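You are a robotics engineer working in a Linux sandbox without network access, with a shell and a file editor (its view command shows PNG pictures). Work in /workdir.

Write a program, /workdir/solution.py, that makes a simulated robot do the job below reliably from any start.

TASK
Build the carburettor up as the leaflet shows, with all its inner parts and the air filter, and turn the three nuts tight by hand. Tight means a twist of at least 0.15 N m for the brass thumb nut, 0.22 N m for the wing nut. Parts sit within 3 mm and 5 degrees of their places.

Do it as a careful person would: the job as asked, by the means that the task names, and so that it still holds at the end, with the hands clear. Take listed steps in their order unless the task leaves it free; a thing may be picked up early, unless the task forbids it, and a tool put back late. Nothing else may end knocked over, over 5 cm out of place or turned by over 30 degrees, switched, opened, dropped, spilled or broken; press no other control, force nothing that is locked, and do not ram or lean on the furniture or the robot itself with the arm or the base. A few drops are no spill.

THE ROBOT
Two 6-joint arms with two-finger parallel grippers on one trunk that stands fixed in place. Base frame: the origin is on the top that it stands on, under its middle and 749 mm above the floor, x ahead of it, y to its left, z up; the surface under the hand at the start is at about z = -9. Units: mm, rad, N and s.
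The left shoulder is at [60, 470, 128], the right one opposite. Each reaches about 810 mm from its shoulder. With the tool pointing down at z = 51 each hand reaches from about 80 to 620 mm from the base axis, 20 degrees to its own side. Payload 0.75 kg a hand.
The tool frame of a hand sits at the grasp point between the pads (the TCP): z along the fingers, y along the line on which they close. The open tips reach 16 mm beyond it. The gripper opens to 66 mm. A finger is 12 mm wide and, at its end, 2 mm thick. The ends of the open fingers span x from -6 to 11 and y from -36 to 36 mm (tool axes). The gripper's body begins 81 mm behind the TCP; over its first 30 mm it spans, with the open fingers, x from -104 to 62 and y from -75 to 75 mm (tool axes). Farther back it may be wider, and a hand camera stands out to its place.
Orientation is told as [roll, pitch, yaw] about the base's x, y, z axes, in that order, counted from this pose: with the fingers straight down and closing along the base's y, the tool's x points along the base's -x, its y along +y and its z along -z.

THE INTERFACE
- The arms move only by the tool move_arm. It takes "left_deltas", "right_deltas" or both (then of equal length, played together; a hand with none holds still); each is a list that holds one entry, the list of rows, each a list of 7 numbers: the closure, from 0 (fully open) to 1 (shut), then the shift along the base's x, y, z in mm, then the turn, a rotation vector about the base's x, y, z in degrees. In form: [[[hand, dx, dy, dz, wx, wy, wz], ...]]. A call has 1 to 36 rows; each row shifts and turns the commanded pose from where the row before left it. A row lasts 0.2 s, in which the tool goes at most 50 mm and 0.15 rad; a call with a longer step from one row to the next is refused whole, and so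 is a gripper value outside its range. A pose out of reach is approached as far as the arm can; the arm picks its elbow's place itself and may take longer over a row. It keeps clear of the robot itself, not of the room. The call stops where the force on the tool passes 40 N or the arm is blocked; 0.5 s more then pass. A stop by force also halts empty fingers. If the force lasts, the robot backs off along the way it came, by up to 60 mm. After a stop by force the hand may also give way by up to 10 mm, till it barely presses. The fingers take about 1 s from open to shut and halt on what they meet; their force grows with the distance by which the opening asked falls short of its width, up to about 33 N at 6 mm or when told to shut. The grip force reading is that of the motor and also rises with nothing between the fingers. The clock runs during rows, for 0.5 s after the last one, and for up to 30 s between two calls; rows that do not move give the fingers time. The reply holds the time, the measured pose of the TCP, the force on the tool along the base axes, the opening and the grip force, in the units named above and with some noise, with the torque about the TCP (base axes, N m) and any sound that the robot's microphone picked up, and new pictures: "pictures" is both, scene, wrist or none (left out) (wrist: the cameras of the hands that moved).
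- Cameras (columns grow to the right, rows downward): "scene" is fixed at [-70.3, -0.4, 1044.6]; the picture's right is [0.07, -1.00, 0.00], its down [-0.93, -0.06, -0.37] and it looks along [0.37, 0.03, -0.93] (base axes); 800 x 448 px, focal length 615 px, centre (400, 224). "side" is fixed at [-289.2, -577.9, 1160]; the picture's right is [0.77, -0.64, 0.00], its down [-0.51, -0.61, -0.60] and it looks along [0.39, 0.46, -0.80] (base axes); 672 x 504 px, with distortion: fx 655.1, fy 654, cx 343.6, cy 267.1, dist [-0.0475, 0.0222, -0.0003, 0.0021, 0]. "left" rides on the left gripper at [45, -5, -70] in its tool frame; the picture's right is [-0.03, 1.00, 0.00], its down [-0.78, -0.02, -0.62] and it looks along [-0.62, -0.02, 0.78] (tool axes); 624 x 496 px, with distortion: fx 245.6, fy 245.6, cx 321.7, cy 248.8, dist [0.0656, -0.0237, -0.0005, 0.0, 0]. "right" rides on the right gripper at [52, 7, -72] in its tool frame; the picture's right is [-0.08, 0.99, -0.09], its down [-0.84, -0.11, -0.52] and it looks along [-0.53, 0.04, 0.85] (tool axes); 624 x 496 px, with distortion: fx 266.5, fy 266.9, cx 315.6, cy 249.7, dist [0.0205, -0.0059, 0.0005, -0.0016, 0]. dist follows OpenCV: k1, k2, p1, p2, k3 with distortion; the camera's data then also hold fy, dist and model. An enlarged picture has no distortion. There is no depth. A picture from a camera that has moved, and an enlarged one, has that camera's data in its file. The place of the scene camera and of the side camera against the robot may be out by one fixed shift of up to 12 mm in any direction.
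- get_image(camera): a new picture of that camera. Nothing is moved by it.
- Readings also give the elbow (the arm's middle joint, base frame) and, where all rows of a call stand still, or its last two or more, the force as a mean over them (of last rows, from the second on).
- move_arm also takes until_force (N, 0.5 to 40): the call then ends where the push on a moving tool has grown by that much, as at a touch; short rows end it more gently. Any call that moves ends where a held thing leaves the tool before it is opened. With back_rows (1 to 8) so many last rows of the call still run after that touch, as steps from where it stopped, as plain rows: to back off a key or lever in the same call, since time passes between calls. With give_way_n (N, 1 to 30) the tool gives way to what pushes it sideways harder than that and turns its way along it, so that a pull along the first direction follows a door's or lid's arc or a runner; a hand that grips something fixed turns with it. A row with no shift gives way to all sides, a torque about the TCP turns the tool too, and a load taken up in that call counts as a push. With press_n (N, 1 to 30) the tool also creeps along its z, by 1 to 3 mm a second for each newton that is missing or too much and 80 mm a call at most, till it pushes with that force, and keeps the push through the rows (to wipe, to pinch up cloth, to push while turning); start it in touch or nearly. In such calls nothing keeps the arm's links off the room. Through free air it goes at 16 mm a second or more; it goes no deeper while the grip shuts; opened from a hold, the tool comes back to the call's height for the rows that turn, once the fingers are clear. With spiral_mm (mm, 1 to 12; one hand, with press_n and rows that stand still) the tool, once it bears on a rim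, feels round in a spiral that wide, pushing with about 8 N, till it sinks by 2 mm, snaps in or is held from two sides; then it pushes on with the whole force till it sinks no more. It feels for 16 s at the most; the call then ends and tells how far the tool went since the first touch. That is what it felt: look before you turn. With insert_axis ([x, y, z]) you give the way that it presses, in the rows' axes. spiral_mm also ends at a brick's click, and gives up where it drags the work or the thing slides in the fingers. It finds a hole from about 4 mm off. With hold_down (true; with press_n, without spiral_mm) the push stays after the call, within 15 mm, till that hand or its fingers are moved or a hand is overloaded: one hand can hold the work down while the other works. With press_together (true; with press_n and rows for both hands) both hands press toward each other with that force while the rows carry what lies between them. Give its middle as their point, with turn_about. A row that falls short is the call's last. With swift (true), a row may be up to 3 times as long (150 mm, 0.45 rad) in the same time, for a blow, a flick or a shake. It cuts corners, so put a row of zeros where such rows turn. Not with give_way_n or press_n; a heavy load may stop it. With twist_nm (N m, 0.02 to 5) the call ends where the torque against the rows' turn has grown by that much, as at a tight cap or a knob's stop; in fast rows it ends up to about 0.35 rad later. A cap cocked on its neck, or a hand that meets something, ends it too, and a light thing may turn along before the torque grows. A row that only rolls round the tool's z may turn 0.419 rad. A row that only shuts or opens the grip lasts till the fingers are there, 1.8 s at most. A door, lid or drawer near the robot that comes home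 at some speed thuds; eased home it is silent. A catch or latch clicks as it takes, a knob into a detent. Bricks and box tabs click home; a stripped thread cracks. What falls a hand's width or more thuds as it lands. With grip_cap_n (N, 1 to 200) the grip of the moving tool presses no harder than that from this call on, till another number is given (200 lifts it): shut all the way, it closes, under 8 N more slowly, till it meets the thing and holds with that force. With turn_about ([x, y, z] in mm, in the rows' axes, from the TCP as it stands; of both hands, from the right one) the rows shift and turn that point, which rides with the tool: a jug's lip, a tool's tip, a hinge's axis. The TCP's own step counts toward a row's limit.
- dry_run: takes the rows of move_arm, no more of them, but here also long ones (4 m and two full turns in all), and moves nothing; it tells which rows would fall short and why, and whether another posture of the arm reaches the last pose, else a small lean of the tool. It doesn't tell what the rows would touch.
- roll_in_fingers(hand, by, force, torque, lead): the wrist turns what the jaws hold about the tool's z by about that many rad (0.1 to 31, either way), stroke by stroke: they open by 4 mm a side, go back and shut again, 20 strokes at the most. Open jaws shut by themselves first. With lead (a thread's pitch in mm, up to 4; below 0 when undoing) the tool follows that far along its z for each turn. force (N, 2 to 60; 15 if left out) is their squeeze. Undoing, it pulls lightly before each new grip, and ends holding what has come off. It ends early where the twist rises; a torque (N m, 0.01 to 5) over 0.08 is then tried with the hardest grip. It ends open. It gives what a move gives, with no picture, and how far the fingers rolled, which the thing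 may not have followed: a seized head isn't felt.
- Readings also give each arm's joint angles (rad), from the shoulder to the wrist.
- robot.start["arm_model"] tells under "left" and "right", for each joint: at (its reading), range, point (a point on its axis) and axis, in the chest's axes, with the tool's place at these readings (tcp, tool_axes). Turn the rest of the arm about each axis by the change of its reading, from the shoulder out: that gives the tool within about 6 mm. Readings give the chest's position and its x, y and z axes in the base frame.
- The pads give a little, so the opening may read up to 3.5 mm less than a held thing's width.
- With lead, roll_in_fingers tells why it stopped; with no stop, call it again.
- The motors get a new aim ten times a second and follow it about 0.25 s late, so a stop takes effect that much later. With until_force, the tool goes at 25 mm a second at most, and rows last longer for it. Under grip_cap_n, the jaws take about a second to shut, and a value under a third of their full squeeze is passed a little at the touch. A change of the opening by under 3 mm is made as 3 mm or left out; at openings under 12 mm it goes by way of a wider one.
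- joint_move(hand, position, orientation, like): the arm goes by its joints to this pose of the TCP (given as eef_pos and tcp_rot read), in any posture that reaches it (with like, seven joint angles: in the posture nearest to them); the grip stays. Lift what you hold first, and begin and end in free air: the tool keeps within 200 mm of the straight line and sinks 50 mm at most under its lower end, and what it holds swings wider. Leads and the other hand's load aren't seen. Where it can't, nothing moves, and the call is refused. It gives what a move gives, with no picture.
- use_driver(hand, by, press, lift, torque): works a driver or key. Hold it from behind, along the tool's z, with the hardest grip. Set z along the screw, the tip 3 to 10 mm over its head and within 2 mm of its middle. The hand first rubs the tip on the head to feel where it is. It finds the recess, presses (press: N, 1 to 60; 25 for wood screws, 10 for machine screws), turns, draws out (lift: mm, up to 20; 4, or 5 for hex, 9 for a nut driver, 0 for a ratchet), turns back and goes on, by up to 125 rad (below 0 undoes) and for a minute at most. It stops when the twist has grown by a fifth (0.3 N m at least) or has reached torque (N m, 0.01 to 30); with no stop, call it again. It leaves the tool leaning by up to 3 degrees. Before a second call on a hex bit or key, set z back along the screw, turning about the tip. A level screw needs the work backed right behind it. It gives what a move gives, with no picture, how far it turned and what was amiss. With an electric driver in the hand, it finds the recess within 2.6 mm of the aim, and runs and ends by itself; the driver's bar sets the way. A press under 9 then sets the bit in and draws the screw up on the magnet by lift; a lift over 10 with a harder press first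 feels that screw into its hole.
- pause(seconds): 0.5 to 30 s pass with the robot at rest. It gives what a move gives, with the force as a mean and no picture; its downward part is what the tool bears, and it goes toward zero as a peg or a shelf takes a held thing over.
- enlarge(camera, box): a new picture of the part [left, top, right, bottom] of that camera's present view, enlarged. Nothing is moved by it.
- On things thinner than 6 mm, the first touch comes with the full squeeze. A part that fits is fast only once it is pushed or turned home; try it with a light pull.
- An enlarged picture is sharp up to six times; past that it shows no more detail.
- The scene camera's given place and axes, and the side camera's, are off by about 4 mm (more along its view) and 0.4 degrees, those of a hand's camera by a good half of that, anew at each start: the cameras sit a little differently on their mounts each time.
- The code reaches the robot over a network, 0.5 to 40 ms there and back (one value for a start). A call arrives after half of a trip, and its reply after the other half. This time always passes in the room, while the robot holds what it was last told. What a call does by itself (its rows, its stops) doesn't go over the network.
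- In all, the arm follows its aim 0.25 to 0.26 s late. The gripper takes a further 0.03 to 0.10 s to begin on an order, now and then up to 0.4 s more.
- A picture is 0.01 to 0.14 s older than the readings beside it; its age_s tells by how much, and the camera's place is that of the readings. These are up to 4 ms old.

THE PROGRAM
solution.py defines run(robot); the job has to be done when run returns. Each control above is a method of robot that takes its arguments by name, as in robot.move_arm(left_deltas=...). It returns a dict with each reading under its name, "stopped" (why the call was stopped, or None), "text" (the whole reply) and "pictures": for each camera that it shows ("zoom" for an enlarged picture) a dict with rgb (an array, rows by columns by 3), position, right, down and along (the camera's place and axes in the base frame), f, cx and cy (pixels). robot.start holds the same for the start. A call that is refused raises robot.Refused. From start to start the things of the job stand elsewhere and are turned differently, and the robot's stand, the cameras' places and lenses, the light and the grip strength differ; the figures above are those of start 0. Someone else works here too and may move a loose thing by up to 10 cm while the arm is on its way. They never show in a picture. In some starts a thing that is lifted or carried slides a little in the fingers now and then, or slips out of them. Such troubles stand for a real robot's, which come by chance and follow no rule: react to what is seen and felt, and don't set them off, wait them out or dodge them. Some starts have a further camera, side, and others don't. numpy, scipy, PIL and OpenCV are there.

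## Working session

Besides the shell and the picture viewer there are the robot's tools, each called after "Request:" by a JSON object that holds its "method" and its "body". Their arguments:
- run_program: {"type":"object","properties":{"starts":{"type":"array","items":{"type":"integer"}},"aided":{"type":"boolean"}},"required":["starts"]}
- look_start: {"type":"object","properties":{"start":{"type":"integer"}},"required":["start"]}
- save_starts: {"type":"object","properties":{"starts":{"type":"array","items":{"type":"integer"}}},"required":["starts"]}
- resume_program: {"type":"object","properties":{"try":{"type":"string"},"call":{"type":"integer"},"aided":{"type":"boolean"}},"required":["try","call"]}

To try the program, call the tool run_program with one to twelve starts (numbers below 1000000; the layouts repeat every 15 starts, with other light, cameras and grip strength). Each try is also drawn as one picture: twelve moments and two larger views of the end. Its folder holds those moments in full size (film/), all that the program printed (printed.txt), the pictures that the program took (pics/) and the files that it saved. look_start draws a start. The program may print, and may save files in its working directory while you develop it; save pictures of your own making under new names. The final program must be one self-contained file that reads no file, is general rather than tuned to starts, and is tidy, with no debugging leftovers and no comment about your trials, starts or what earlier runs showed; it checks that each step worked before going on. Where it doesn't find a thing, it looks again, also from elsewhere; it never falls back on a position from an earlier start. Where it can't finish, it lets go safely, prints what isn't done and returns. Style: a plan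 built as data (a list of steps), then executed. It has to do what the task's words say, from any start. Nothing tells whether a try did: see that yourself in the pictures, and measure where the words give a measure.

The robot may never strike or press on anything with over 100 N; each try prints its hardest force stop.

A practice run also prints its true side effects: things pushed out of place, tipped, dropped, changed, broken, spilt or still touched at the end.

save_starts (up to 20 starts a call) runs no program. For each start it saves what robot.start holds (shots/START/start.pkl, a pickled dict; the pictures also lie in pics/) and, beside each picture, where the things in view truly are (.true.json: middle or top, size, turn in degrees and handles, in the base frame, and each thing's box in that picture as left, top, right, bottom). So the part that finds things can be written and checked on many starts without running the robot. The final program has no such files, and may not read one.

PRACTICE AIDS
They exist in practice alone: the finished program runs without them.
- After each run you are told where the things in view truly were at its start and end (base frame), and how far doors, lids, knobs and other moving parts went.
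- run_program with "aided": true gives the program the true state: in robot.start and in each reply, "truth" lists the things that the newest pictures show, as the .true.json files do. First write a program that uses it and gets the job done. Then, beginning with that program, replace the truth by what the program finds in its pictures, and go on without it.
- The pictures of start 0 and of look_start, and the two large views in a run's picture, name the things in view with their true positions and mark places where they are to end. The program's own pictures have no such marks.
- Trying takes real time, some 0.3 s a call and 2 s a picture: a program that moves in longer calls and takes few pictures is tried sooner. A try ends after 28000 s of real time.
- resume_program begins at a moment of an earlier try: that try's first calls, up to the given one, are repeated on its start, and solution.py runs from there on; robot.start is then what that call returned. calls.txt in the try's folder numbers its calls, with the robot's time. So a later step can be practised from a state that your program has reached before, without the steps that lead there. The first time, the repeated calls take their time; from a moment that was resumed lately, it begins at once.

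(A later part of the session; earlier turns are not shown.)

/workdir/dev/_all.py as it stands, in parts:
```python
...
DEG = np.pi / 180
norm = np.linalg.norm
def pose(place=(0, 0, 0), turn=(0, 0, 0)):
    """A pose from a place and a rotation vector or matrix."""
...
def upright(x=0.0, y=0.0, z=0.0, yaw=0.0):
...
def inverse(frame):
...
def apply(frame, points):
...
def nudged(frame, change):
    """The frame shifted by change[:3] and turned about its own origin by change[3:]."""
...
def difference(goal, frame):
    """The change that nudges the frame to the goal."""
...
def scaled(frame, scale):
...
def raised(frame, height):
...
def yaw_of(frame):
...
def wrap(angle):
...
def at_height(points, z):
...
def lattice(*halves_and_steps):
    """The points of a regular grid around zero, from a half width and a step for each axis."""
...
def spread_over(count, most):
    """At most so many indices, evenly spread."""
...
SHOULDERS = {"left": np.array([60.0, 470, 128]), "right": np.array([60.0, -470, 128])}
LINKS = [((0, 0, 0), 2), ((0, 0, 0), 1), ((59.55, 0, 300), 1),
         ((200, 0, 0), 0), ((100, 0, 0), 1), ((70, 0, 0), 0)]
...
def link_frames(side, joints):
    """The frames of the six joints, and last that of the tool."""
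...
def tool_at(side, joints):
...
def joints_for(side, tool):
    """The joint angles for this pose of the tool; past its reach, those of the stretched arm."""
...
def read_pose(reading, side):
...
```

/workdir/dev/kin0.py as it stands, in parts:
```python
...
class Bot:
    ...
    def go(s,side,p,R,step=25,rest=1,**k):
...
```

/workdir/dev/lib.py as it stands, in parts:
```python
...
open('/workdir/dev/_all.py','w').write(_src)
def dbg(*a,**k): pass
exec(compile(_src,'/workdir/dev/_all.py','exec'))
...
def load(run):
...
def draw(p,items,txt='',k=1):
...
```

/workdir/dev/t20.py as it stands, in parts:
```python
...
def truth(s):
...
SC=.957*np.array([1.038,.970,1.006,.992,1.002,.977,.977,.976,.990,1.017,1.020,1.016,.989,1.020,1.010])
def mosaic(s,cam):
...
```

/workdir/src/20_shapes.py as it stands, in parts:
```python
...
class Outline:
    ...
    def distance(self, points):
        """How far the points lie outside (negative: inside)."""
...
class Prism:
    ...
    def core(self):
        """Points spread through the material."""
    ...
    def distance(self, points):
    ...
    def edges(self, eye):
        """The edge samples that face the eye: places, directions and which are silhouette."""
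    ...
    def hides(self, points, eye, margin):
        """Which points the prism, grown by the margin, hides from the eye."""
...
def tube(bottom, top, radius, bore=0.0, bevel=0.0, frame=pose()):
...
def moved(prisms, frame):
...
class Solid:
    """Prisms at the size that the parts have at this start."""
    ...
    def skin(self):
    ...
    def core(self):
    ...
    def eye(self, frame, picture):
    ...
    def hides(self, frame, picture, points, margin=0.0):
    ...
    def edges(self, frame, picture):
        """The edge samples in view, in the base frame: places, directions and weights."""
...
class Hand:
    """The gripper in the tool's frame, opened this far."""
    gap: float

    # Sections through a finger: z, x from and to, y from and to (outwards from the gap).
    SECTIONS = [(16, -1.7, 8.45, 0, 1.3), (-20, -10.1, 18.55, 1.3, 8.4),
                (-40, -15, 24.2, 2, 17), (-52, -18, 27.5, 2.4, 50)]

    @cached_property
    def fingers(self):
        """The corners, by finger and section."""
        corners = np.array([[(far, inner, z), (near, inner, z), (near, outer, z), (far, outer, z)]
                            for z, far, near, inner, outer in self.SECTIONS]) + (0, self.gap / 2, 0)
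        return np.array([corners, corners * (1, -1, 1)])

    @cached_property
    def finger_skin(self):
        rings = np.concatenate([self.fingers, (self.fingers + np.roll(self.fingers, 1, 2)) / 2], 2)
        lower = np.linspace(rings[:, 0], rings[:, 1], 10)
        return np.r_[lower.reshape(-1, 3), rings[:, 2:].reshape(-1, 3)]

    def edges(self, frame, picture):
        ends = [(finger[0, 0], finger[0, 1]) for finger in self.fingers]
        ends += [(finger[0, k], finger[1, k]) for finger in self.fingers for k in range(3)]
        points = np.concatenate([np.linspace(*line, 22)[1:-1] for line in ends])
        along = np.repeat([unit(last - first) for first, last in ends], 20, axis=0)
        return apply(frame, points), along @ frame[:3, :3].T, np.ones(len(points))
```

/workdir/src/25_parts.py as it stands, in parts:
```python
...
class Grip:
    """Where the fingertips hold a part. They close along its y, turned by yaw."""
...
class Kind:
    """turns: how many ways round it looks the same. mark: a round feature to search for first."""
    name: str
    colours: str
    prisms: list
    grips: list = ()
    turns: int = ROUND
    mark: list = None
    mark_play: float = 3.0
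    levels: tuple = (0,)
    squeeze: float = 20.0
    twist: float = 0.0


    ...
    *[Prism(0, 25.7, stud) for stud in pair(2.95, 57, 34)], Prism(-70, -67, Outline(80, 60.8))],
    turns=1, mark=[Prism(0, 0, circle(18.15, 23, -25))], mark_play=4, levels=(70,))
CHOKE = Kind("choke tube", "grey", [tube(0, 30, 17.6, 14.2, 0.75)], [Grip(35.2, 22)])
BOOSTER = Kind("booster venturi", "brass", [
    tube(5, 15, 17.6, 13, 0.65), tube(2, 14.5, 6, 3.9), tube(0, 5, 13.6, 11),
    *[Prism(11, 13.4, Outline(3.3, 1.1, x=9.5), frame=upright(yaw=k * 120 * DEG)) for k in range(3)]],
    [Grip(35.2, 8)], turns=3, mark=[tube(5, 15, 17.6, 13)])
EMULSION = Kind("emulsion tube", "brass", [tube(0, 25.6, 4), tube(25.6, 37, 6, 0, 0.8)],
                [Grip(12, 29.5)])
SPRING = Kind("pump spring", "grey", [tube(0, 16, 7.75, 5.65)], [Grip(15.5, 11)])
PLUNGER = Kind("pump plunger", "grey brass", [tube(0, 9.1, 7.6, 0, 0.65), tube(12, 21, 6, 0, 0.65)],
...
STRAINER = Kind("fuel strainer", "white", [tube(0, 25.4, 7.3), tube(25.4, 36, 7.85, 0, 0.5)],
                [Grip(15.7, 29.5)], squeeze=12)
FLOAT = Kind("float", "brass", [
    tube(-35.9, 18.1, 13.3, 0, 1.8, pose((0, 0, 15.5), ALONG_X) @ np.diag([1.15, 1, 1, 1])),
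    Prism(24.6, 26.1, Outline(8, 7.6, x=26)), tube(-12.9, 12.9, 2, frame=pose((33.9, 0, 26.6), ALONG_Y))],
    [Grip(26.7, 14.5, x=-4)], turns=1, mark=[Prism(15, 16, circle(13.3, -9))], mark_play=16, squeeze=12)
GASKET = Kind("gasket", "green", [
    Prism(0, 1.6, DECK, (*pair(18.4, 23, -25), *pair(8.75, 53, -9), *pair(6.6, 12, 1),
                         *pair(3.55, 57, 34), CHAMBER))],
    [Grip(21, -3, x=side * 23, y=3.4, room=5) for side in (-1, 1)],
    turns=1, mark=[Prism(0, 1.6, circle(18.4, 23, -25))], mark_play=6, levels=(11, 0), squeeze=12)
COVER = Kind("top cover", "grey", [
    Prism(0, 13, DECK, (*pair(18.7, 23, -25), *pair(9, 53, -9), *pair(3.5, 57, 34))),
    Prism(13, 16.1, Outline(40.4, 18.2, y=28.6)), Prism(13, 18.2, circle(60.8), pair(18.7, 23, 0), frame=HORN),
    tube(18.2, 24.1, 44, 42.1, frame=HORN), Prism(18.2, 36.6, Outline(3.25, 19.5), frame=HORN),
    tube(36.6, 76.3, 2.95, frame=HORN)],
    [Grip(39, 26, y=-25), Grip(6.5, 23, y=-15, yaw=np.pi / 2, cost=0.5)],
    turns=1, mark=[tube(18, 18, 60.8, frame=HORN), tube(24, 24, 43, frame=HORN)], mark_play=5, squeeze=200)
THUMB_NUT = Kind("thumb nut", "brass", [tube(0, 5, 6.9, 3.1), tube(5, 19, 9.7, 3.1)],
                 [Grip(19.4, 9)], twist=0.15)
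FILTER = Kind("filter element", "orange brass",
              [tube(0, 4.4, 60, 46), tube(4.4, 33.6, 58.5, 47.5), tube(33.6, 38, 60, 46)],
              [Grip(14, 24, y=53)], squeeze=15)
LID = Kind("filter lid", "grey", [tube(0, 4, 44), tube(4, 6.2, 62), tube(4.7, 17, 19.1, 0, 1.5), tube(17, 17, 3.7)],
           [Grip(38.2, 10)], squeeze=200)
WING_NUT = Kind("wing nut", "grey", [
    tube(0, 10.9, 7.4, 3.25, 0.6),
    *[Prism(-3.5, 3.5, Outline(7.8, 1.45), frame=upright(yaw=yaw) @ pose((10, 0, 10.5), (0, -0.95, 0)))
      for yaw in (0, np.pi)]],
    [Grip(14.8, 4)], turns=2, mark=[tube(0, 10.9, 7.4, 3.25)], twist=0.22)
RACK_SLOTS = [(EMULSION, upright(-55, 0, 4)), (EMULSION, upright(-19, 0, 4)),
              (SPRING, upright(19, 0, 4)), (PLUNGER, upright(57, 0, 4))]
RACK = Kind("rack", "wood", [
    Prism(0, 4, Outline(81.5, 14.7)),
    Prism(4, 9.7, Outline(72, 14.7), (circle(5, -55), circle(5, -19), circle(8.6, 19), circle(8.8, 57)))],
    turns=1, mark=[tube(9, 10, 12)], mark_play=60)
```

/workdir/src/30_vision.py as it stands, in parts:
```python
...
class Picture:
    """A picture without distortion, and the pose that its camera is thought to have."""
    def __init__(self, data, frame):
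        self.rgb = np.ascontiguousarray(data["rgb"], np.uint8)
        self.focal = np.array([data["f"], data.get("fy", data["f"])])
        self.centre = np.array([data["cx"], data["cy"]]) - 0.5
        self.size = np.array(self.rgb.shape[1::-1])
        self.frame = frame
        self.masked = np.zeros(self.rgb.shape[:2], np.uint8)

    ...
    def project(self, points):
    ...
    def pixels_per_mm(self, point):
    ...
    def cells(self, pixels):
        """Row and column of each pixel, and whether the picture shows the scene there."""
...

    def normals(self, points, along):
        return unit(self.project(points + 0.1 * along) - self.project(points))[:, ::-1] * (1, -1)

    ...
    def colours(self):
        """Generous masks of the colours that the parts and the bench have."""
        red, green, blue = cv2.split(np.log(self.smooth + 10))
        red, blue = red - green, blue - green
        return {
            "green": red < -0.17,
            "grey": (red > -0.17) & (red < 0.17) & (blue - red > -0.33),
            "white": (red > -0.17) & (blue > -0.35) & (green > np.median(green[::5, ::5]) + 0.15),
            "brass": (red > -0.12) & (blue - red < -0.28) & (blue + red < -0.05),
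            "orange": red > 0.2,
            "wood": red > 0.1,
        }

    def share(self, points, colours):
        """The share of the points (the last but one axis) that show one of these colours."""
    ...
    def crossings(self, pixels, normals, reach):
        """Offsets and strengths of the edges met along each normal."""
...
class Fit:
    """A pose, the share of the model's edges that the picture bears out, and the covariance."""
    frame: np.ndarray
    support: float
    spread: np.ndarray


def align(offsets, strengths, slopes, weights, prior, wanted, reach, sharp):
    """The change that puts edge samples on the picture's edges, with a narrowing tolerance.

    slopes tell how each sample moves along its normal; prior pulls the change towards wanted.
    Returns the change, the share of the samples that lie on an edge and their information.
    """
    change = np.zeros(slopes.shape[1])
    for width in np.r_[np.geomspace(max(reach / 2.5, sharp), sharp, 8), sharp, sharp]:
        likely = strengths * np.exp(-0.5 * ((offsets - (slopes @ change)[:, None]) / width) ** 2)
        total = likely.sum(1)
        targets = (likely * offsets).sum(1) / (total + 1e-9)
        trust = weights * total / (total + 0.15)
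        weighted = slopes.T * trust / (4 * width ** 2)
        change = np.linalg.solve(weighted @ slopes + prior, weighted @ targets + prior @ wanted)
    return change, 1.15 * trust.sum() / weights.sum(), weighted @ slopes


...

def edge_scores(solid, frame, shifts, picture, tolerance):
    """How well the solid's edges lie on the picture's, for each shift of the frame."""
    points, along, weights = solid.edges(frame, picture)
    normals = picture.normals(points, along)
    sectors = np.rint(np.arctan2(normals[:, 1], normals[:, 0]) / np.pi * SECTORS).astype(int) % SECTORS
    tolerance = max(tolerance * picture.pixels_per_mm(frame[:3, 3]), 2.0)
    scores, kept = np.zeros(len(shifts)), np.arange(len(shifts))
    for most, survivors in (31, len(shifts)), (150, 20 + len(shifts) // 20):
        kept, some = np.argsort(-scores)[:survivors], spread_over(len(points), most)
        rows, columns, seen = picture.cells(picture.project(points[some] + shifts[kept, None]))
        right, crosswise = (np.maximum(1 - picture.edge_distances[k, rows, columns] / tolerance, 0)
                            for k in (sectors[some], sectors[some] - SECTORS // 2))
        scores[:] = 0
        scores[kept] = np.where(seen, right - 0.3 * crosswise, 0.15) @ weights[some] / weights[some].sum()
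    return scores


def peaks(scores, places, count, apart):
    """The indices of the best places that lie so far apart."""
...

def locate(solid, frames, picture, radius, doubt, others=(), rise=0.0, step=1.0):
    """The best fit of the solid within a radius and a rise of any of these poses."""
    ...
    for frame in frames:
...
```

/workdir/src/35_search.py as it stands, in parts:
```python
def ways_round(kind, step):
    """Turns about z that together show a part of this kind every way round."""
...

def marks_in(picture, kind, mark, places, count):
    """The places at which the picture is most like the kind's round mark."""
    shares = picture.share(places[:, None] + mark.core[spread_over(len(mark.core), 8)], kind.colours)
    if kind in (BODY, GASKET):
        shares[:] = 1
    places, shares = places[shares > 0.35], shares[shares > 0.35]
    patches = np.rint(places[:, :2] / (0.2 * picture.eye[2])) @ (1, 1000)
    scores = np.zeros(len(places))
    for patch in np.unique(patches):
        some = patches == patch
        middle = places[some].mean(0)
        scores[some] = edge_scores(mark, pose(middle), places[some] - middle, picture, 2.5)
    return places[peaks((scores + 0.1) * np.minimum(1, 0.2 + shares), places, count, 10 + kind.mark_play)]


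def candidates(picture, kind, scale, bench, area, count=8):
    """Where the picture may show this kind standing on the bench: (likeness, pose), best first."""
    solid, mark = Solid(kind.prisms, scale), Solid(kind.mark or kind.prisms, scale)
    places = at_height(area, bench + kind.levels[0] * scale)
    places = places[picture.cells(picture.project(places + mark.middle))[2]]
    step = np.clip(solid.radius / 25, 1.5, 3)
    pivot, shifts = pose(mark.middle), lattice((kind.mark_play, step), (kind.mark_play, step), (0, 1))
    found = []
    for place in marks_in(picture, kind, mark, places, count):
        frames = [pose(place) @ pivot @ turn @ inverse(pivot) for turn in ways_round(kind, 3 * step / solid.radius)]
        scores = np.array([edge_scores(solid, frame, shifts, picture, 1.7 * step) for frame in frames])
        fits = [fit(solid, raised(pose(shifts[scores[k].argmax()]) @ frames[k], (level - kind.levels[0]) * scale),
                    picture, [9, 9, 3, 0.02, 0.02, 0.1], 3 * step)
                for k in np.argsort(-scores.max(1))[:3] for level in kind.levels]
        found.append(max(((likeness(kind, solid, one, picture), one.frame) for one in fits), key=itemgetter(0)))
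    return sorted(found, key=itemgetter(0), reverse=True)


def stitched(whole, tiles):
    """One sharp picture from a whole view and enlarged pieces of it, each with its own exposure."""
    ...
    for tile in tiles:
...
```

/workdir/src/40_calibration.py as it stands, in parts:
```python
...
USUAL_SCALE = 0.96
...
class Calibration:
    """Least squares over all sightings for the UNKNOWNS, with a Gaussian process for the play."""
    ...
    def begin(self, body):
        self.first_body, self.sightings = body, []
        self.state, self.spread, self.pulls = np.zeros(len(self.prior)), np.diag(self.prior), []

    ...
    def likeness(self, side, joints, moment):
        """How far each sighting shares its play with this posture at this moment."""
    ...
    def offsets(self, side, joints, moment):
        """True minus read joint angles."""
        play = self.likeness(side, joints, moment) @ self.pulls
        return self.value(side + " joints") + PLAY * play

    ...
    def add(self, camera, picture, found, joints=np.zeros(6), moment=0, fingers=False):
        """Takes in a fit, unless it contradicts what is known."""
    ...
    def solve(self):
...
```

View /workdir/v/a.png

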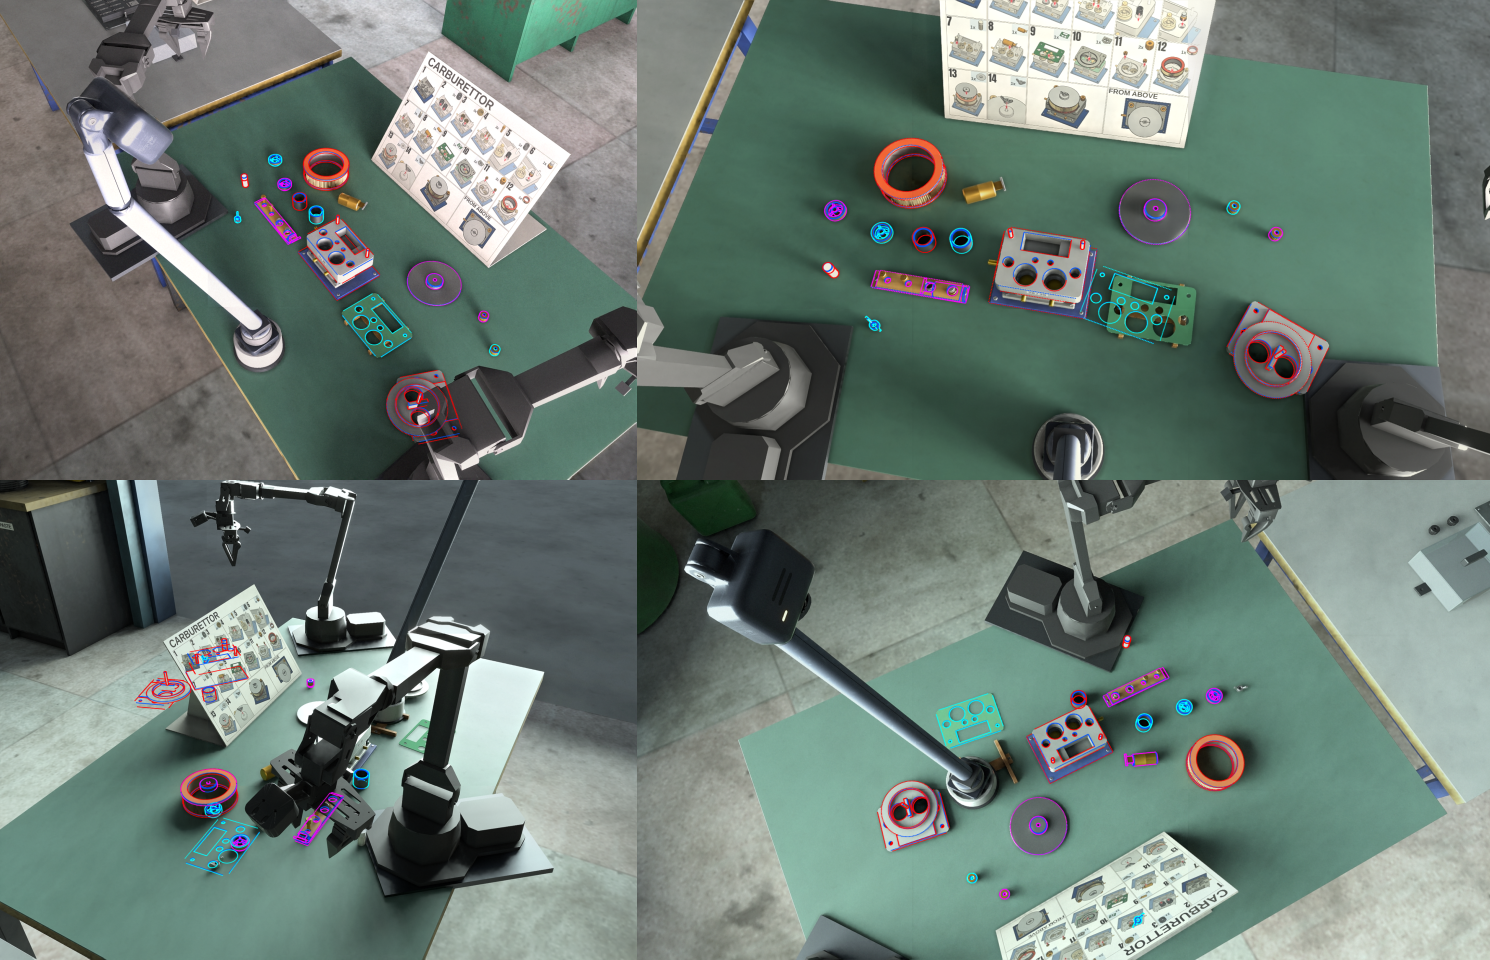

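```bash
cd /workdir; python - <<'E'
import re
s=open('src/30_vision.py').read()
a=s.index('def align(offsets'); b=s.index('def edge_scores')
s=s[:a]+'''def sharpness(picture, frame):
    """How closely, in pixels, a model's edge is expected to lie on the picture's."""
    return max(0.8, 0.12 * picture.pixels_per_mm(frame[:3, 3]))


def edge_samples(solid, frame, picture, others, span):
    """For each edge sample: the picture's edges beside it, and how it moves with the pose."""
    points, along, weights = solid.edges(frame, picture)
    pixels, normals = picture.project(points), picture.normals(points, along)
    seen = picture.cells(pixels)[2]
    for other, place in others:
        seen &= ~other.hides(place, picture, points, 0.5)
    shift = np.stack([((picture.project(points + 0.05 * axis) - pixels) * normals).sum(1) / 0.05
                      for axis in np.eye(3)], axis=1)
    slopes, sharp = np.c_[shift, np.cross(points - frame[:3, 3], shift)], sharpness(picture, frame)
    offsets, strengths = picture.crossings(pixels, normals, span)
    return offsets[seen] / sharp, strengths[seen], slopes[seen] / sharp, weights[seen], pixels[seen], seen


def align(offsets, strengths, slopes, weights, prior, wanted):
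    """The change that puts edge samples on the picture's edges, with a narrowing tolerance.

    The prior pulls the change towards wanted. Returns the change, the share of the samples
    that lie on an edge and their information.
    """
    change = np.zeros(6)
    for width in np.r_[np.geomspace(max(offsets.max() / 2.5, 1), 1, 8), 1, 1]:
        likely = strengths * np.exp(-0.5 * ((offsets - (slopes @ change)[:, None]) / width) ** 2)
        total = likely.sum(1)
        targets = (likely * offsets).sum(1) / (total + 1e-9)
        trust = weights * total / (total + 0.15)
        weighted = slopes.T * trust / (4 * width ** 2)
        change = np.linalg.solve(weighted @ slopes + prior, weighted @ targets + prior @ wanted)
    return change, 1.15 * trust.sum() / weights.sum(), weighted @ slopes


def fit(solid, frame, pictures, doubt, reach=2.0, others=(), centre=None):
    """Refines the solid's pose in some pictures.

    doubt holds the deviations allowed from centre (else from frame), in shift and turn.
    reach is how far, in mm, edges are sought; others are (solid, pose) that may hide it.
    """
    centre = frame if centre is None else centre
    prior, first = np.diag(np.power(doubt, -2.0)), pictures[0]
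    for span in np.array([1, 0.4, 0]) * reach * first.pixels_per_mm(frame[:3, 3]):
        span = int(max(span, 3 * sharpness(first, frame) + 1))
        found = [edge_samples(solid, frame, picture, others, span) for picture in pictures]
        *samples, pixels, seen = map(np.concatenate, zip(*found))
        if len(pixels) < 20:
            return Fit(centre)
        change, support, information = align(*samples, prior, difference(centre, frame))
        frame = nudged(frame, change)
    breadth = (np.linalg.eigvalsh(np.cov(pixels.T))[0] + 1) ** 0.5
    ray = np.r_[frame[:3, 3] - first.eye, 0, 0, 0] * 0.4 / breadth
    spread = 3 * np.linalg.inv(information + 3 * prior) + np.outer(ray, ray)
    return Fit(frame, support * min(1.0, len(pixels) / min(80, len(seen) / 3)), spread)


'''+s[b:]
a=s.index('def locate(')
s=s[:a]+'''def locate(solid, frames, pictures, radius, doubt, others=(), rise=0.0, step=1.0):
    """The best fit of the solid within a radius and a rise of any of these poses."""
    shifts, starts = lattice((radius, step), (radius, step), (rise, 1.5 * step)), []
    for frame in frames:
        scores = sum(edge_scores(solid, frame, shifts, picture, 1.3 * step, others) for picture in pictures)
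        starts += [(scores[k], pose(shifts[k]) @ frame, frame) for k in peaks(scores, shifts, 3, 1.6 * step)]
    starts.sort(key=itemgetter(0), reverse=True)
    fits = [fit(solid, start, pictures, doubt, 1.3 * step, others, frame) for _, start, frame in starts[:3]]
    return max(fits, key=lambda one: one.support, default=Fit(frames[0]))


'''
s=s.replace('''    support: float
    spread: np.ndarray
''','''    support: float = 0.0
    spread: np.ndarray = None
''')
s=s.replace('''def edge_scores(solid, frame, shifts, picture, tolerance):
    """How well the solid's edges lie on the picture's, for each shift of the frame."""
    points, along, weights = solid.edges(frame, picture)
''','''def edge_scores(solid, frame, shifts, picture, tolerance, others=()):
    """How well the solid's edges lie on the picture's, for each shift of the frame."""
    points, along, weights = solid.edges(frame, picture)
    for other, place in others:
        seen = ~other.hides(place, picture, points)
        points, along, weights = points[seen], along[seen], weights[seen]
    if len(points) < 10:
        return np.zeros(len(shifts))
''')
s=s.replace('''    def normals(self, points, along):''','''    def mask(self, corners):
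        """Hides the convex thing with these corners from all searches."""
        if ((corners - self.eye) @ self.frame[:3, 2]).min() > 5:
            hull = cv2.convexHull(self.project(corners).astype(np.int32))
            cv2.fillConvexPoly(self.masked, hull, 1)
            cv2.polylines(self.masked, [hull], True, 1, 7)

    def normals(self, points, along):''')
open('src/30_vision.py','w').write(s)

s=open('src/35_search.py').read()
a=s.index('def marks_in'); b=s.index('def stitched')
s=s[:a]+'''def marks_in(picture, kind, mark, places, count):
    """The places at which the picture is most like the kind's round mark."""
    shares = picture.share(places[:, None] + mark.core[spread_over(len(mark.core), 8)], kind.colours)
    if kind.twin_marks:
        shares[:] = 1
    places, shares = places[shares > 0.35], shares[shares > 0.35]
    patches = np.rint(places[:, :2] / (0.2 * picture.eye[2])) @ (1, 1000)
    scores = np.zeros(len(places))
    for patch in np.unique(patches):
        some = patches == patch
        middle = places[some].mean(0)
        scores[some] = edge_scores(mark, pose(middle), places[some] - middle, picture, 2.5)
    return places[peaks((scores + 0.1) * np.minimum(1, 0.2 + shares), places, count, 10 + kind.mark_play)]


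def candidates(picture, kind, scale, area, count=8):
    """Where the picture may show this kind standing on the area's points: (likeness, pose)."""
    solid, mark = Solid(kind.prisms, scale), Solid(kind.mark or kind.prisms, scale)
    places = area + (0, 0, kind.levels[0] * scale) - mark.middle * (1, 1, 0)
    places = places[picture.cells(picture.project(places + mark.middle))[2]]
    step = np.clip(solid.radius / 25, 1.5, 3)
    shifts = lattice((kind.mark_play, step), (kind.mark_play, step), (0, 1))
    pivots = [pose(-mark.middle * (side, 1, 1)) for side in (1, -1)[:1 + kind.twin_marks]]
    for place in marks_in(picture, kind, mark, places, count):
        frames = [pose(place + mark.middle) @ turn @ pivot
                  for turn in ways_round(kind, 3 * step / solid.radius) for pivot in pivots]
        scores = np.array([edge_scores(solid, frame, shifts, picture, 1.7 * step) for frame in frames])
        starts = [raised(pose(shifts[scores[k].argmax()]) @ frames[k], (level - kind.levels[0]) * scale)
                  for k in np.argsort(-scores.max(1))[:3] for level in kind.levels]
        fits = [fit(solid, start, [picture], [9, 9, 2, 0.02, 0.02, 0.1], 3 * step) for start in starts]
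        yield max(((likeness(kind, solid, one, picture), one.frame) for one in fits), key=itemgetter(0))


'''+s[b:]
open('src/35_search.py','w').write(s)

s=open('src/25_parts.py').read()
s=s.replace("    levels: tuple = (0,)\n","    twin_marks: bool = False\n    levels: tuple = (0,)\n").replace("squeeze: float = 20.0","squeeze: float = 200.0")
s=s.replace("mark_play=4, levels","mark_play=4, twin_marks=True, levels").replace("mark_play=6, levels=(11, 0), squeeze=12","mark_play=6, twin_marks=True, levels=(11, 0),\n    squeeze=12")
s=s.replace(", squeeze=200","").replace("[Grip(15.5, 11)])","[Grip(15.5, 11)], squeeze=15)")
open('src/25_parts.py','w').write(s)

s=open('src/20_shapes.py').read()
s=s.replace('''(-52, -18, 27.5, 2.4, 50)]
''','''(-52, -18, 27.5, 2.4, 50)]
    # Points that fill the camera and the gripper's body.
    CAMERA = lattice((24, 12), (34, 17), (22, 22)) + (60, 0, -78)
    BODY = lattice((83, 83 / 3), (75, 25), (40, 40)) + (-21, 0, -121)
''')
open('src/20_shapes.py','w').write(s)
s=open('src/40_calibration.py').read()
s=s.replace('''        play = self.likeness(side, joints, moment) @ self.pulls
''','''        play = self.likeness(side, joints, moment) @ self.pulls
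''').replace("np.diag(self.prior), []","np.diag(self.prior), np.zeros((0, 6))")
open('src/40_calibration.py','w').write(s)
E
cat > src/50_arm.py <<'E'
# ---------------------------------------------------------------------------------------------
# One arm. Friction holds each joint until its command leads it by some slack, so moves are
# planned for the joints and each joint's lead is put on the side to which it has to go.
# ---------------------------------------------------------------------------------------------

SLACK = np.array([2.5, 17, 7, 2.3, 3, 2.3]) / 1000
WIDE_OPEN = 66.0
FAST, SLOW, CREEP = 34.0, 8.0, 3.0


class Mishap(Exception):
    """Something did not go as it should; the step may be tried again."""


class Arm:
    def __init__(self, robot, side, calibration):
        self.robot, self.side, self.calibration = robot, side, calibration
        self.read(robot.start)
        self.aim = read_pose(robot.start, side)
        self.closure = float(np.clip(1 - self.gap / WIDE_OPEN, 0, 1))
        self.sag, self.slack, self.way = np.zeros(6), SLACK.copy(), np.zeros(6)
        self.moment = 0
        self.load = None

    def read(self, reply):
        self.joints = joints_for(self.side, read_pose(reply, self.side))
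        self.gap = reply[self.side + "_finger_gap"]

    def offsets(self, joints):
        return self.calibration.offsets(self.side, joints, self.moment)

    @property
    def tool(self):
        """Where the tool truly is."""
        return tool_at(self.side, self.joints + self.offsets(self.joints))

    def joints_at(self, tool):
        """What the joints read when the tool truly has this pose."""
        joints = joints_for(self.side, tool)
        return joints - self.offsets(joints - self.offsets(joints))

    def after(self, reply, own_aim=False):
        """Takes in the reply to a move. A stop, or a control that aims by itself, resets the aim."""
        self.read(reply)
        self.moment += 1
        dbg_reply(self, reply)  #D
        if own_aim or reply["stopped"]:
            self.aim, self.sag, self.way = read_pose(reply, self.side), np.zeros(6), np.zeros(6)
        return reply

    def send(self, aims, **options):
        """Commands the aims one after the other, in rows that are short enough."""
        rows = []
        for aim in aims:
            change, self.aim = difference(aim, self.aim), aim
            count = int(max(norm(change[:3]) / 48, norm(change[3:]) / 0.145)) + 1
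            rows += [[self.closure, *(np.r_[change[:3], change[3:] / DEG] / count).tolist()]] * count
        for first in range(0, len(rows), 36):
            reply = self.robot.move_arm(**{self.side + "_deltas": [rows[first:first + 36]]}, **options)
            if self.after(reply, "press_n" in options)["stopped"]:
                break
        return reply

    def follow(self, path, careful=True, free=True):
        """Takes the joints along the path, a row for each entry. A free move touches nothing."""
        command, joints, aims = joints_for(self.side, self.aim), self.joints, []
        way, moved_at_all = self.way, np.zeros(6, bool)
        for target in path:
            moving = np.abs(target - joints) > 4e-4
            new_way = np.where(moving, np.sign(target - joints), way)
            lead = self.sag + self.slack * new_way
            if careful and (new_way != way).any():
                aims.append(tool_at(self.side, np.where(moving, joints + lead, command)))
            command, joints = np.where(moving, target + lead, command), np.where(moving, target, joints)
            way, moved_at_all = new_way, moved_at_all | moving
            aims.append(tool_at(self.side, command))
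        turned_round, self.way = careful * (way * self.way < 0), way
        reply = self.send(aims + aims[-1:])
        if reply["stopped"]:
            raise Mishap(f"the {self.side} arm was stopped: {reply['stopped']}")
        dbg("   follow", self.side[0], len(aims), "miss", difference(tool_at(self.side, self.joints), tool_at(self.side, joints))[:3], "q", 1e3 * (joints - self.joints), "way", way * moved_at_all, "slack", self.slack * 1e3, level=2)  #D
        if free:
            short = moved_at_all * np.clip(joints - self.joints, -2 * SLACK, 2 * SLACK)
            slack = np.clip(self.slack + turned_round * way * short / 3, 0.4 * SLACK, 1.8 * SLACK)
            self.sag, self.slack = self.sag + short - (slack - self.slack) * way, slack

    def slide(self, goal, step=SLOW, free=True):
        """Moves the tool in a straight line, by so many mm a row. Returns what is left to go."""
        start = self.tool
        change, offsets = difference(goal, start), self.offsets(self.joints)
        count = int(max(norm(change[:3]), 150 * norm(change[3:])) / step) + 1
        self.follow([joints_for(self.side, nudged(start, change * (k + 1) / count)) - offsets
                     for k in range(count)], free=free)
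        return difference(goal, tool_at(self.side, self.joints + offsets))

    def rise(self, height, step=SLOW, free=True):
        return self.slide(raised(self.tool, height), step, free)

    def trim(self, point, change):
        """Shifts a point of the tool sideways and turns it about z, by the wrist's joints alone."""
        frames = link_frames(self.side, self.joints + self.offsets(self.joints))
        axes = [(frame[:3, axis], frame[:3, 3]) for frame, (_, axis) in zip(frames, LINKS)][3:]
        slopes = np.array([[*np.cross(axis, point - place)[:2], axis[2]] for axis, place in axes]).T
        self.follow([self.joints + np.r_[0, 0, 0, np.linalg.solve(slopes, change[[0, 1, 5]])]])

    def come_down_to(self, goal, step=SLOW):
        """Reaches the goal from above, so that the joints are ready to go on downwards."""
        if self.tool[2, 3] < goal[2, 3] + 5:
            self.slide(raised(goal, 10))
        left = self.slide(goal, step)
        if norm(left[:2]) > 2.5:
            self.slide(raised(goal, 10))
            left = self.slide(goal, CREEP)
        if norm(left[:2]) > 0.4:
            self.trim(goal[:3, 3], left)

    def open_to(self, gap):
        self.closure = float(np.clip(1 - gap / WIDE_OPEN, 0, 1))
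        self.send([self.aim])

    def shut(self, squeeze):
        self.closure = 1.0
        self.send([self.aim] * 3, grip_cap_n=squeeze)


E
cat > src/60_bench.py <<'E'
# ---------------------------------------------------------------------------------------------
# The bench: what stands where, and the looks that tell it
# ---------------------------------------------------------------------------------------------

SURE, POSSIBLE = 0.55, 0.25
STOCK = {FILTER: 1, LID: 1, GASKET: 1, COVER: 1, RACK: 1, BOOSTER: 2, CHOKE: 2, STRAINER: 1,
         THUMB_NUT: 2, FLOAT: 1, WING_NUT: 1}
POLE = Solid([tube(-20, 45, 55), tube(0, 1100, 27)])
ARM_BASE = Solid([Prism(-20, 12, Outline(125, 100, x=-25)), tube(0, 95, 75), tube(0, 170, 50)])
BULK = Solid([Prism(-200, -81, Outline(83, 75, x=-21)), Prism(-100, -56, Outline(24, 34, x=60)),
              Prism(-81, 16, Outline(22, 50, x=4))])


@dataclass(eq=False)
class Thing:
    """A loose part; the frame of one that is held is given in the tool's frame."""
    kind: Kind
    frame: np.ndarray
    likeness: float = 1.0
    grip: Grip = None


class Bench:
    def __init__(self, robot):
        self.robot = robot
        self.lenses = robot.start["pictures"]
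        self.fixed = [name for name in ("scene", "side") if name in self.lenses]
        self.calibration = Calibration(robot.start)
        self.arms = {side: Arm(robot, side, self.calibration) for side in SHOULDERS}
        self.loose, self.seated, self.solids = [], [], {}
        self.fixtures = [(POLE, pose())] + [(ARM_BASE, upright(*place[:2])) for place in SHOULDERS.values()]

    @property
    def body(self):
        return self.calibration.body

    @property
    def scale(self):
        return round(self.calibration.scale, 3)

    @property
    def level(self):
        return self.body[2, 3] - BODY.levels[0] * self.scale

    def solid(self, kind):
        if (kind, self.scale) not in self.solids:
            self.solids[kind, self.scale] = Solid(kind.prisms, self.scale)
        return self.solids[kind, self.scale]

    @property
    def assembly(self):
        """The body with the parts that are seated, and its pose."""
        parts = [prism for kind, seat in self.seated for prism in moved(kind.prisms, seat)]
        return Solid(BODY.prisms + parts, self.scale), self.body

    def placed(self, seat):
        return self.body @ scaled(seat, self.scale)

    def middle(self, thing):
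        return apply(thing.frame, self.solid(thing.kind).middle)

    def other(self, arm):
        return next(one for one in self.arms.values() if one is not arm)

    def obstacles(self, arm, but=None):
        things = [(self.solid(one.kind), one.frame) for one in self.loose if one is not but]
        return things + self.fixtures + [self.assembly, (BULK, self.other(arm).tool)]

    # Pictures

    def camera_frame(self, camera):
        mount = self.calibration.mount(camera)
        return self.arms[camera].tool @ mount if camera in self.arms else mount

    def enlarged(self, camera, corner, size):
        box = np.rint(np.r_[corner, corner + size]).astype(int).tolist()
        reply = self.robot.enlarge(camera=camera, box=box)
        if camera in self.arms:
            self.arms[camera].read(reply)
        return reply["pictures"]["zoom"]

    def without_hands(self, picture):
        for arm in self.arms.values():
            for finger in apply(arm.tool, Hand(arm.gap).fingers):
                for section in range(3):
                    picture.mask(finger[section:section + 2].reshape(-1, 3))
        return picture

    def look(self, camera, point, radius):
        """An enlarged picture of what lies within the radius of the point."""
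        whole = Picture(self.lenses[camera], self.camera_frame(camera))
        size = whole.size * np.clip(2 * radius * whole.pixels_per_mm(point) / whole.size[1], 1 / 6, 1)
        corner = np.clip(whole.project(point) - size / 2, 0, whole.size - size)
        return self.without_hands(Picture(self.enlarged(camera, corner, size), self.camera_frame(camera)))

    def overview(self, camera):
        """All that the camera sees, in one sharp picture."""
        size = np.array(self.lenses[camera]["rgb"].shape[1::-1])
        corners = (lattice((0.5, 0.5), (0.5, 0.5)) + 0.5) * (size - size / 2.8)
        whole = self.enlarged(camera, 0 * size, size)
        tiles = [self.enlarged(camera, corner, size / 2.8) for corner in corners]
        return self.without_hands(Picture(stitched(whole, tiles), self.camera_frame(camera)))

    def look_at_body(self, camera, point, radius, doubt=1.5, others=()):
        """A look whose camera pose is taken from the body in it; None if that isn't made out."""
        picture, (solid, body) = self.look(camera, point, radius), self.assembly
        found = locate(solid, [body], [picture], 2 * doubt, [doubt] * 3 + [doubt / 300] * 3, others,
                       step=max(1.0, doubt / 6))
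        dbg_pic(picture, [(solid, found.frame)], f"{camera} body {found.support:.2f} {difference(found.frame, body) * [1, 1, 1, 57, 57, 57]}", level=2)  #D
        if found.support < 0.35:
            return None
        arm = self.arms.get(camera)
        self.calibration.add(camera, picture, found, *((arm.joints, arm.moment) if arm else ()))
        picture.from_body = inverse(found.frame) @ picture.frame
        return picture

    def looks_at_body(self, cameras, point, radius, others=()):
        pictures = [self.look_at_body(camera, point, radius, others=others) for camera in cameras]
        pictures = [picture for picture in pictures if picture]
        for picture in pictures:
            picture.frame = self.body @ picture.from_body
        return pictures

    def look_at_fingers(self, arm):
        """Ties a hand's camera to its fingers."""
        picture = self.look(arm.side, apply(arm.tool, (3, 0, 4)), 40)
        picture.masked[:] = 0
        found = locate(Hand(arm.gap), [arm.tool], [picture], 5, [3] * 3 + [0.004] * 3, rise=6)
        dbg_pic(picture, [(Hand(arm.gap), found.frame)], f"fingers {found.support:.2f} {apply(inverse(arm.tool), found.frame[:3, 3])}")  #D
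        return found.support > 0.45 and self.calibration.add(arm.side, picture, found, fingers=True)

    # Finding things

    def find_body(self, pictures):
        area = at_height(lattice((300, 2.5), (400, 2.5)) + (250, 0), -5)
        found = [one for picture in pictures for one in candidates(picture, BODY, USUAL_SCALE, area, 12)]
        score, frame = max(found, key=itemgetter(0), default=(0, None))
        dbg("body", score, frame[:3, 3], yaw_of(frame) / DEG)  #D
        if score > 0.35:
            self.calibration.begin(upright(*frame[:3, 3], yaw_of(frame)))
        return score > 0.35

    def find_leaflet(self, pictures):
        """The leaflet stands behind the body and leans back; its foot is where the white begins."""
        xs, ys = np.arange(-400, 400, 5.0), np.arange(120, 500, 5.0)
        grid = np.stack([*np.meshgrid(xs, ys), np.full((len(ys), len(xs)), self.level - self.body[2, 3])], -1)
        white = np.min([picture.share(apply(self.body, grid)[:, :, None], "paper") for picture in pictures], 0)
        white = cv2.morphologyEx(np.float32(white > 0), cv2.MORPH_CLOSE, np.ones((3, 5)))
        white *= np.max([picture.share(apply(self.body, grid)[:, :, None], "paper") for picture in pictures], 0) > 0.5
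        rows = np.flatnonzero(white[:, np.abs(xs) < 200].sum(1) > 30)
        if len(rows):
            left, right = xs[white[rows[0]:rows[0] + 8].sum(0) >= 1][[0, -1]]
            board = Prism(0, 300, Outline((right - left) / 2 + 5, 60, y=60))
            foot = pose(((left + right) / 2, ys[rows[0]] - 5, grid[0, 0, 2]), (-20 * DEG, 0, 0))
            self.fixtures.append((Solid([board]), self.body @ foot))
            dbg("leaflet", left, right, ys[rows[0]])  #D

    def free_area(self, picture, but=()):
        """Points on the bench that no known thing covers or hides."""
        area = at_height(lattice((400, 2.5), (640, 2.5)) + (200, 0), self.level)
        area = area[np.min([norm(area - place, axis=1) for place in SHOULDERS.values()], axis=0) < 640]
        area = area[picture.cells(picture.project(area))[2]]
        for solid, frame in [(self.solid(BODY), self.body), self.fixtures[0], *self.fixtures[3:]]:
            area = area[~solid.hides(frame, picture, area + (0, 0, 20))]
        return area

    def survey(self, pictures, kind, areas):
        """Where the pictures may show parts of this kind that aren't known yet, likeliest first."""
        found = []
        for picture, area in zip(pictures, areas):
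            for thing in self.loose:
                if thing.likeness > SURE:
                    corner = self.solid(thing.kind).skin.max(0) - self.solid(thing.kind).middle
                    local = apply(inverse(thing.frame), area) - self.solid(thing.kind).middle
                    area = area[Outline(*corner[:2], corner[:2].min()).distance(local) > 2]
            found += [Thing(kind, frame, score) for score, frame in candidates(picture, kind, self.scale, area)]
        places = np.array([self.middle(thing) for thing in found])
        best = peaks([thing.likeness - POSSIBLE for thing in found], places, 6, self.solid(kind).radius)
        return [found[k] for k in best]

    def take_stock(self, pictures):
        areas = [self.free_area(picture) for picture in pictures]
        for kind, count in STOCK.items():
            found = self.survey(pictures, kind, areas)
            dbg(kind.name, [(round(t.likeness, 2), self.middle(t).round()) for t in found[:count + 1]])  #D
            self.loose += found[:count]
            if kind is RACK and found:
                self.loose += [Thing(part, found[0].frame @ scaled(slot, self.scale)) for part, slot in RACK_SLOTS]
        for picture in pictures: dbg_pic(picture, [(self.solid(t.kind), t.frame) for t in self.loose] + self.fixtures, "stock")  #D


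E
python - <<'E'
s=open('/workdir/src/30_vision.py').read()
s=s.replace('''            "brass":''','''            "paper": (red > -0.17) & (blue > -0.35) & (green > np.median(green[::5, ::5])),
            "brass":''')
s=s.replace('''        self.frame = frame
''','''        self.frame, self.from_body = frame, None
''')
open('/workdir/src/30_vision.py','w').write(s)
s=open('/workdir/dev/lib.py').read()
s=s.replace("def dbg(*a,**k): pass","def dbg(*a,level=1):\n    if level<=VERB: print(*a)\nVERB=0\ndef dbg_pic(*a,**k): pass\ndef dbg_reply(*a): pass")
open('/workdir/dev/lib.py','w').write(s)
E
cat > dev/t22.py <<'E'
from lib import *
from t20 import truth,mosaic,SC
import lib
class R: pass
for s in map(int,sys.argv[1:]):
  T=truth(s); r=R(); r.start=pickle.load(open(f'/workdir/shots/{s}/start.pkl','rb'))
  for cam in ('scene','side'):
    t0=time.time(); b=Bench(r); p=mosaic(s,cam)
    if not b.find_body([p]): print(s,cam,'no body'); continue
    b.calibration.state[6]=SC[s%15]-.96
    F=fit(b.solid(BODY),b.body,[p],[20,20,20,.001,.001,.1],3).frame; b.calibration.first_body=upright(*F[:3,3],yaw_of(F))
    b.find_leaflet([p]); b.take_stock([p]); o=[]
    for t in b.loose:
        if t.kind in(EMULSION,SPRING): continue
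        ok=any(t.kind.name in u['name'] and norm(b.middle(t)[:2]-u['centre'][:2])<25 and (t.kind.turns>1 or abs(wrap(yaw_of(t.frame)-u['yaw']*DEG))<.15) for u in T)
        o.append(t.kind.name.split()[-1 if t.kind in(LID,COVER,STRAINER) else 0][:2]+'%d%s'%(t.likeness*99,'' if ok or t.kind in(RACK,WING_NUT) else '!!'))
    lf=b.fixtures[3:]; lf=(apply(inverse(b.body),lf[0][1][:3,3])[:2].round(),lf[0][0].prisms[0].outline.half_x) if lf else ()
    print(s,cam[:2],' '.join(o),b.loose[-1].frame[:2,3].round(),*lf,'%.0fs'%(time.time()-t0),flush=True); cv2.imwrite('../v/m%d%s.png'%(s,cam),draw(p,[(b.solid(t.kind),t.frame) for t in b.loose]+b.fixtures))
E
cd dev; (python t22.py 0 1 2 3 4 5 > o1 2>&1 &) ; python t22.py 22 6 8 9 11 14 > o2 2>&1; sleep 25; cat o1 o2
```

```text
0 sc fi70 li42!! ga84 co65 ra60 pu99 bo64 bo62 ch69 ch63 st67 th73 th71 fl34!! wi51 [179. 327.] [-22. 275.] 232.5 16s
0 si fi70 li80 ga79 co37 ra60 pu99 bo62 bo60 ch70 ch64 st68 th78 th75 fl72 wi34 [324. 282.] [-30. 275.] 240.0 16s
1 sc fi74 li71 ga85 ra60 pu99 bo62 bo60 ch70 ch66 st72 th62 th62 fl61 wi53 [407. 503.] [-70. 245.] 215.0 16s
1 si fi35 li69 ga80 co66 ra51 pu99 bo45 bo42 ch53 ch49 st48 th58 th49!! fl45!! wi40 [218. 308.] [-88. 115.] 317.5 16s
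2 sc fi76 li78 ga85 co61 ra38 pu99 bo68 bo66 ch69 ch65 st73 th75 th33!! fl65 wi33 [  -2. -172.] [-48. 245.] 222.5 17s
2 si fi64 li78 ga82 co70 ra27 pu99 bo61 bo55 ch58 ch50 st29!! th79 th77 fl63 wi39 [206. 304.] [-62. 245.] 232.5 17s
3 sc fi79 co54 ra56 pu99 bo60 bo60 ch66 ch54 st66 th39!! th28 fl32 wi43 [262. 280.] [ -0. 295.] 210.0 17s
3 si fi78 li75 ga80 co61 ra43 pu99 bo59 bo57 ch58 ch35!! st61 th79 th78 fl60 wi43 [267. 273.] [-67. 285.] 277.5 17s
4 sc fi72 li74 ga88 co68 ra71 pu99 bo61 bo60 ch47 ch45!! st73 th61 th59 fl62 wi27 [ 228. -578.] [ -2. 265.] 212.5 17s
4 si fi74 li79 ga87 co65 ra58 pu99 bo61 bo59 ch34 ch30!! st67 th77 th76 fl72 wi28 [-199.  344.] [-15. 265.] 210.0 17s
5 sc fi75 li74 ga85 co67 ra62 pu99 bo69 ch70 ch67 st36!! th62 th61 fl62 wi46 [334. 426.] [-130.  215.] 215.0 16s
5 si fi78 li69 ga85 co59 ra54 pu99 bo62 bo62 ch64 ch62 st75 th69 th69 fl60 wi51 [339. 436.] [-135.  210.] 240.0 17s
22 sc fi73 li77 ga88 co68 ra69 pu99 bo59 bo57 ch70 ch62 st70 th66 th62 fl65 wi46 [381. 478.] [ 60. 280.] 215.0 17s
22 si fi75 li71 ga79 ra58 pu99 bo55 bo54 ch61 ch57 st60 th68 th64 fl60 wi48 [376. 479.] [ 45. 280.] 225.0 15s
6 sc fi72 li79 ga85 co68 ra73 pu99 bo65 bo64 ch66 ch66 st66 th65 th59 fl65 wi50 [198. 397.] [ 65. 245.] 205.0 16s
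6 si fi75 li77 ga84 co61 ra54 pu99 bo69 bo66 ch65 ch64 st61 th73 th72 fl63 wi41 [191. 403.] [ 28. 240.] 222.5 16s
8 sc fi69 li76 ga78 co70 ra60 pu99 bo60 bo59 ch71 ch68 st29!! th66 th63 fl70 wi32 [206.  -5.] [-105.  295.] 210.0 17s
8 side no body
9 sc fi75 li82 ga87 co71 ra66 pu99 bo69 bo66!! ch70 ch67 st72!! th71 th67 fl56 wi55 [402. 453.] [-42. 235.] 227.5 18s
9 si fi71 li68 co33 ra61 pu99 bo56 bo52 ch65 ch51 st63 th44!! th28!! fl62 wi28 [-190.  626.] [ 45. 235.] 355.0 17s
11 sc fi74 li76 ga86 co69 ra62 pu99 bo68 bo67 ch70 ch66 st38!! th71 th70 fl62 wi58 [166. 378.] [-82. 265.] 217.5 16s
11 si fi74 li73 ga82 co64 ra39 pu99 bo61 bo59 ch57 ch56 st54 th74 th70 fl62 wi39 [160. 379.] [-85. 400.] 210.0 17s
14 sc fi71 li78 ga88 co69 ra55 pu99 bo53 bo52 ch70 ch65 st67 th77 th64 fl64 wi32 [-183.  574.] [102. 260.] 212.5 16s
14 side no body
```

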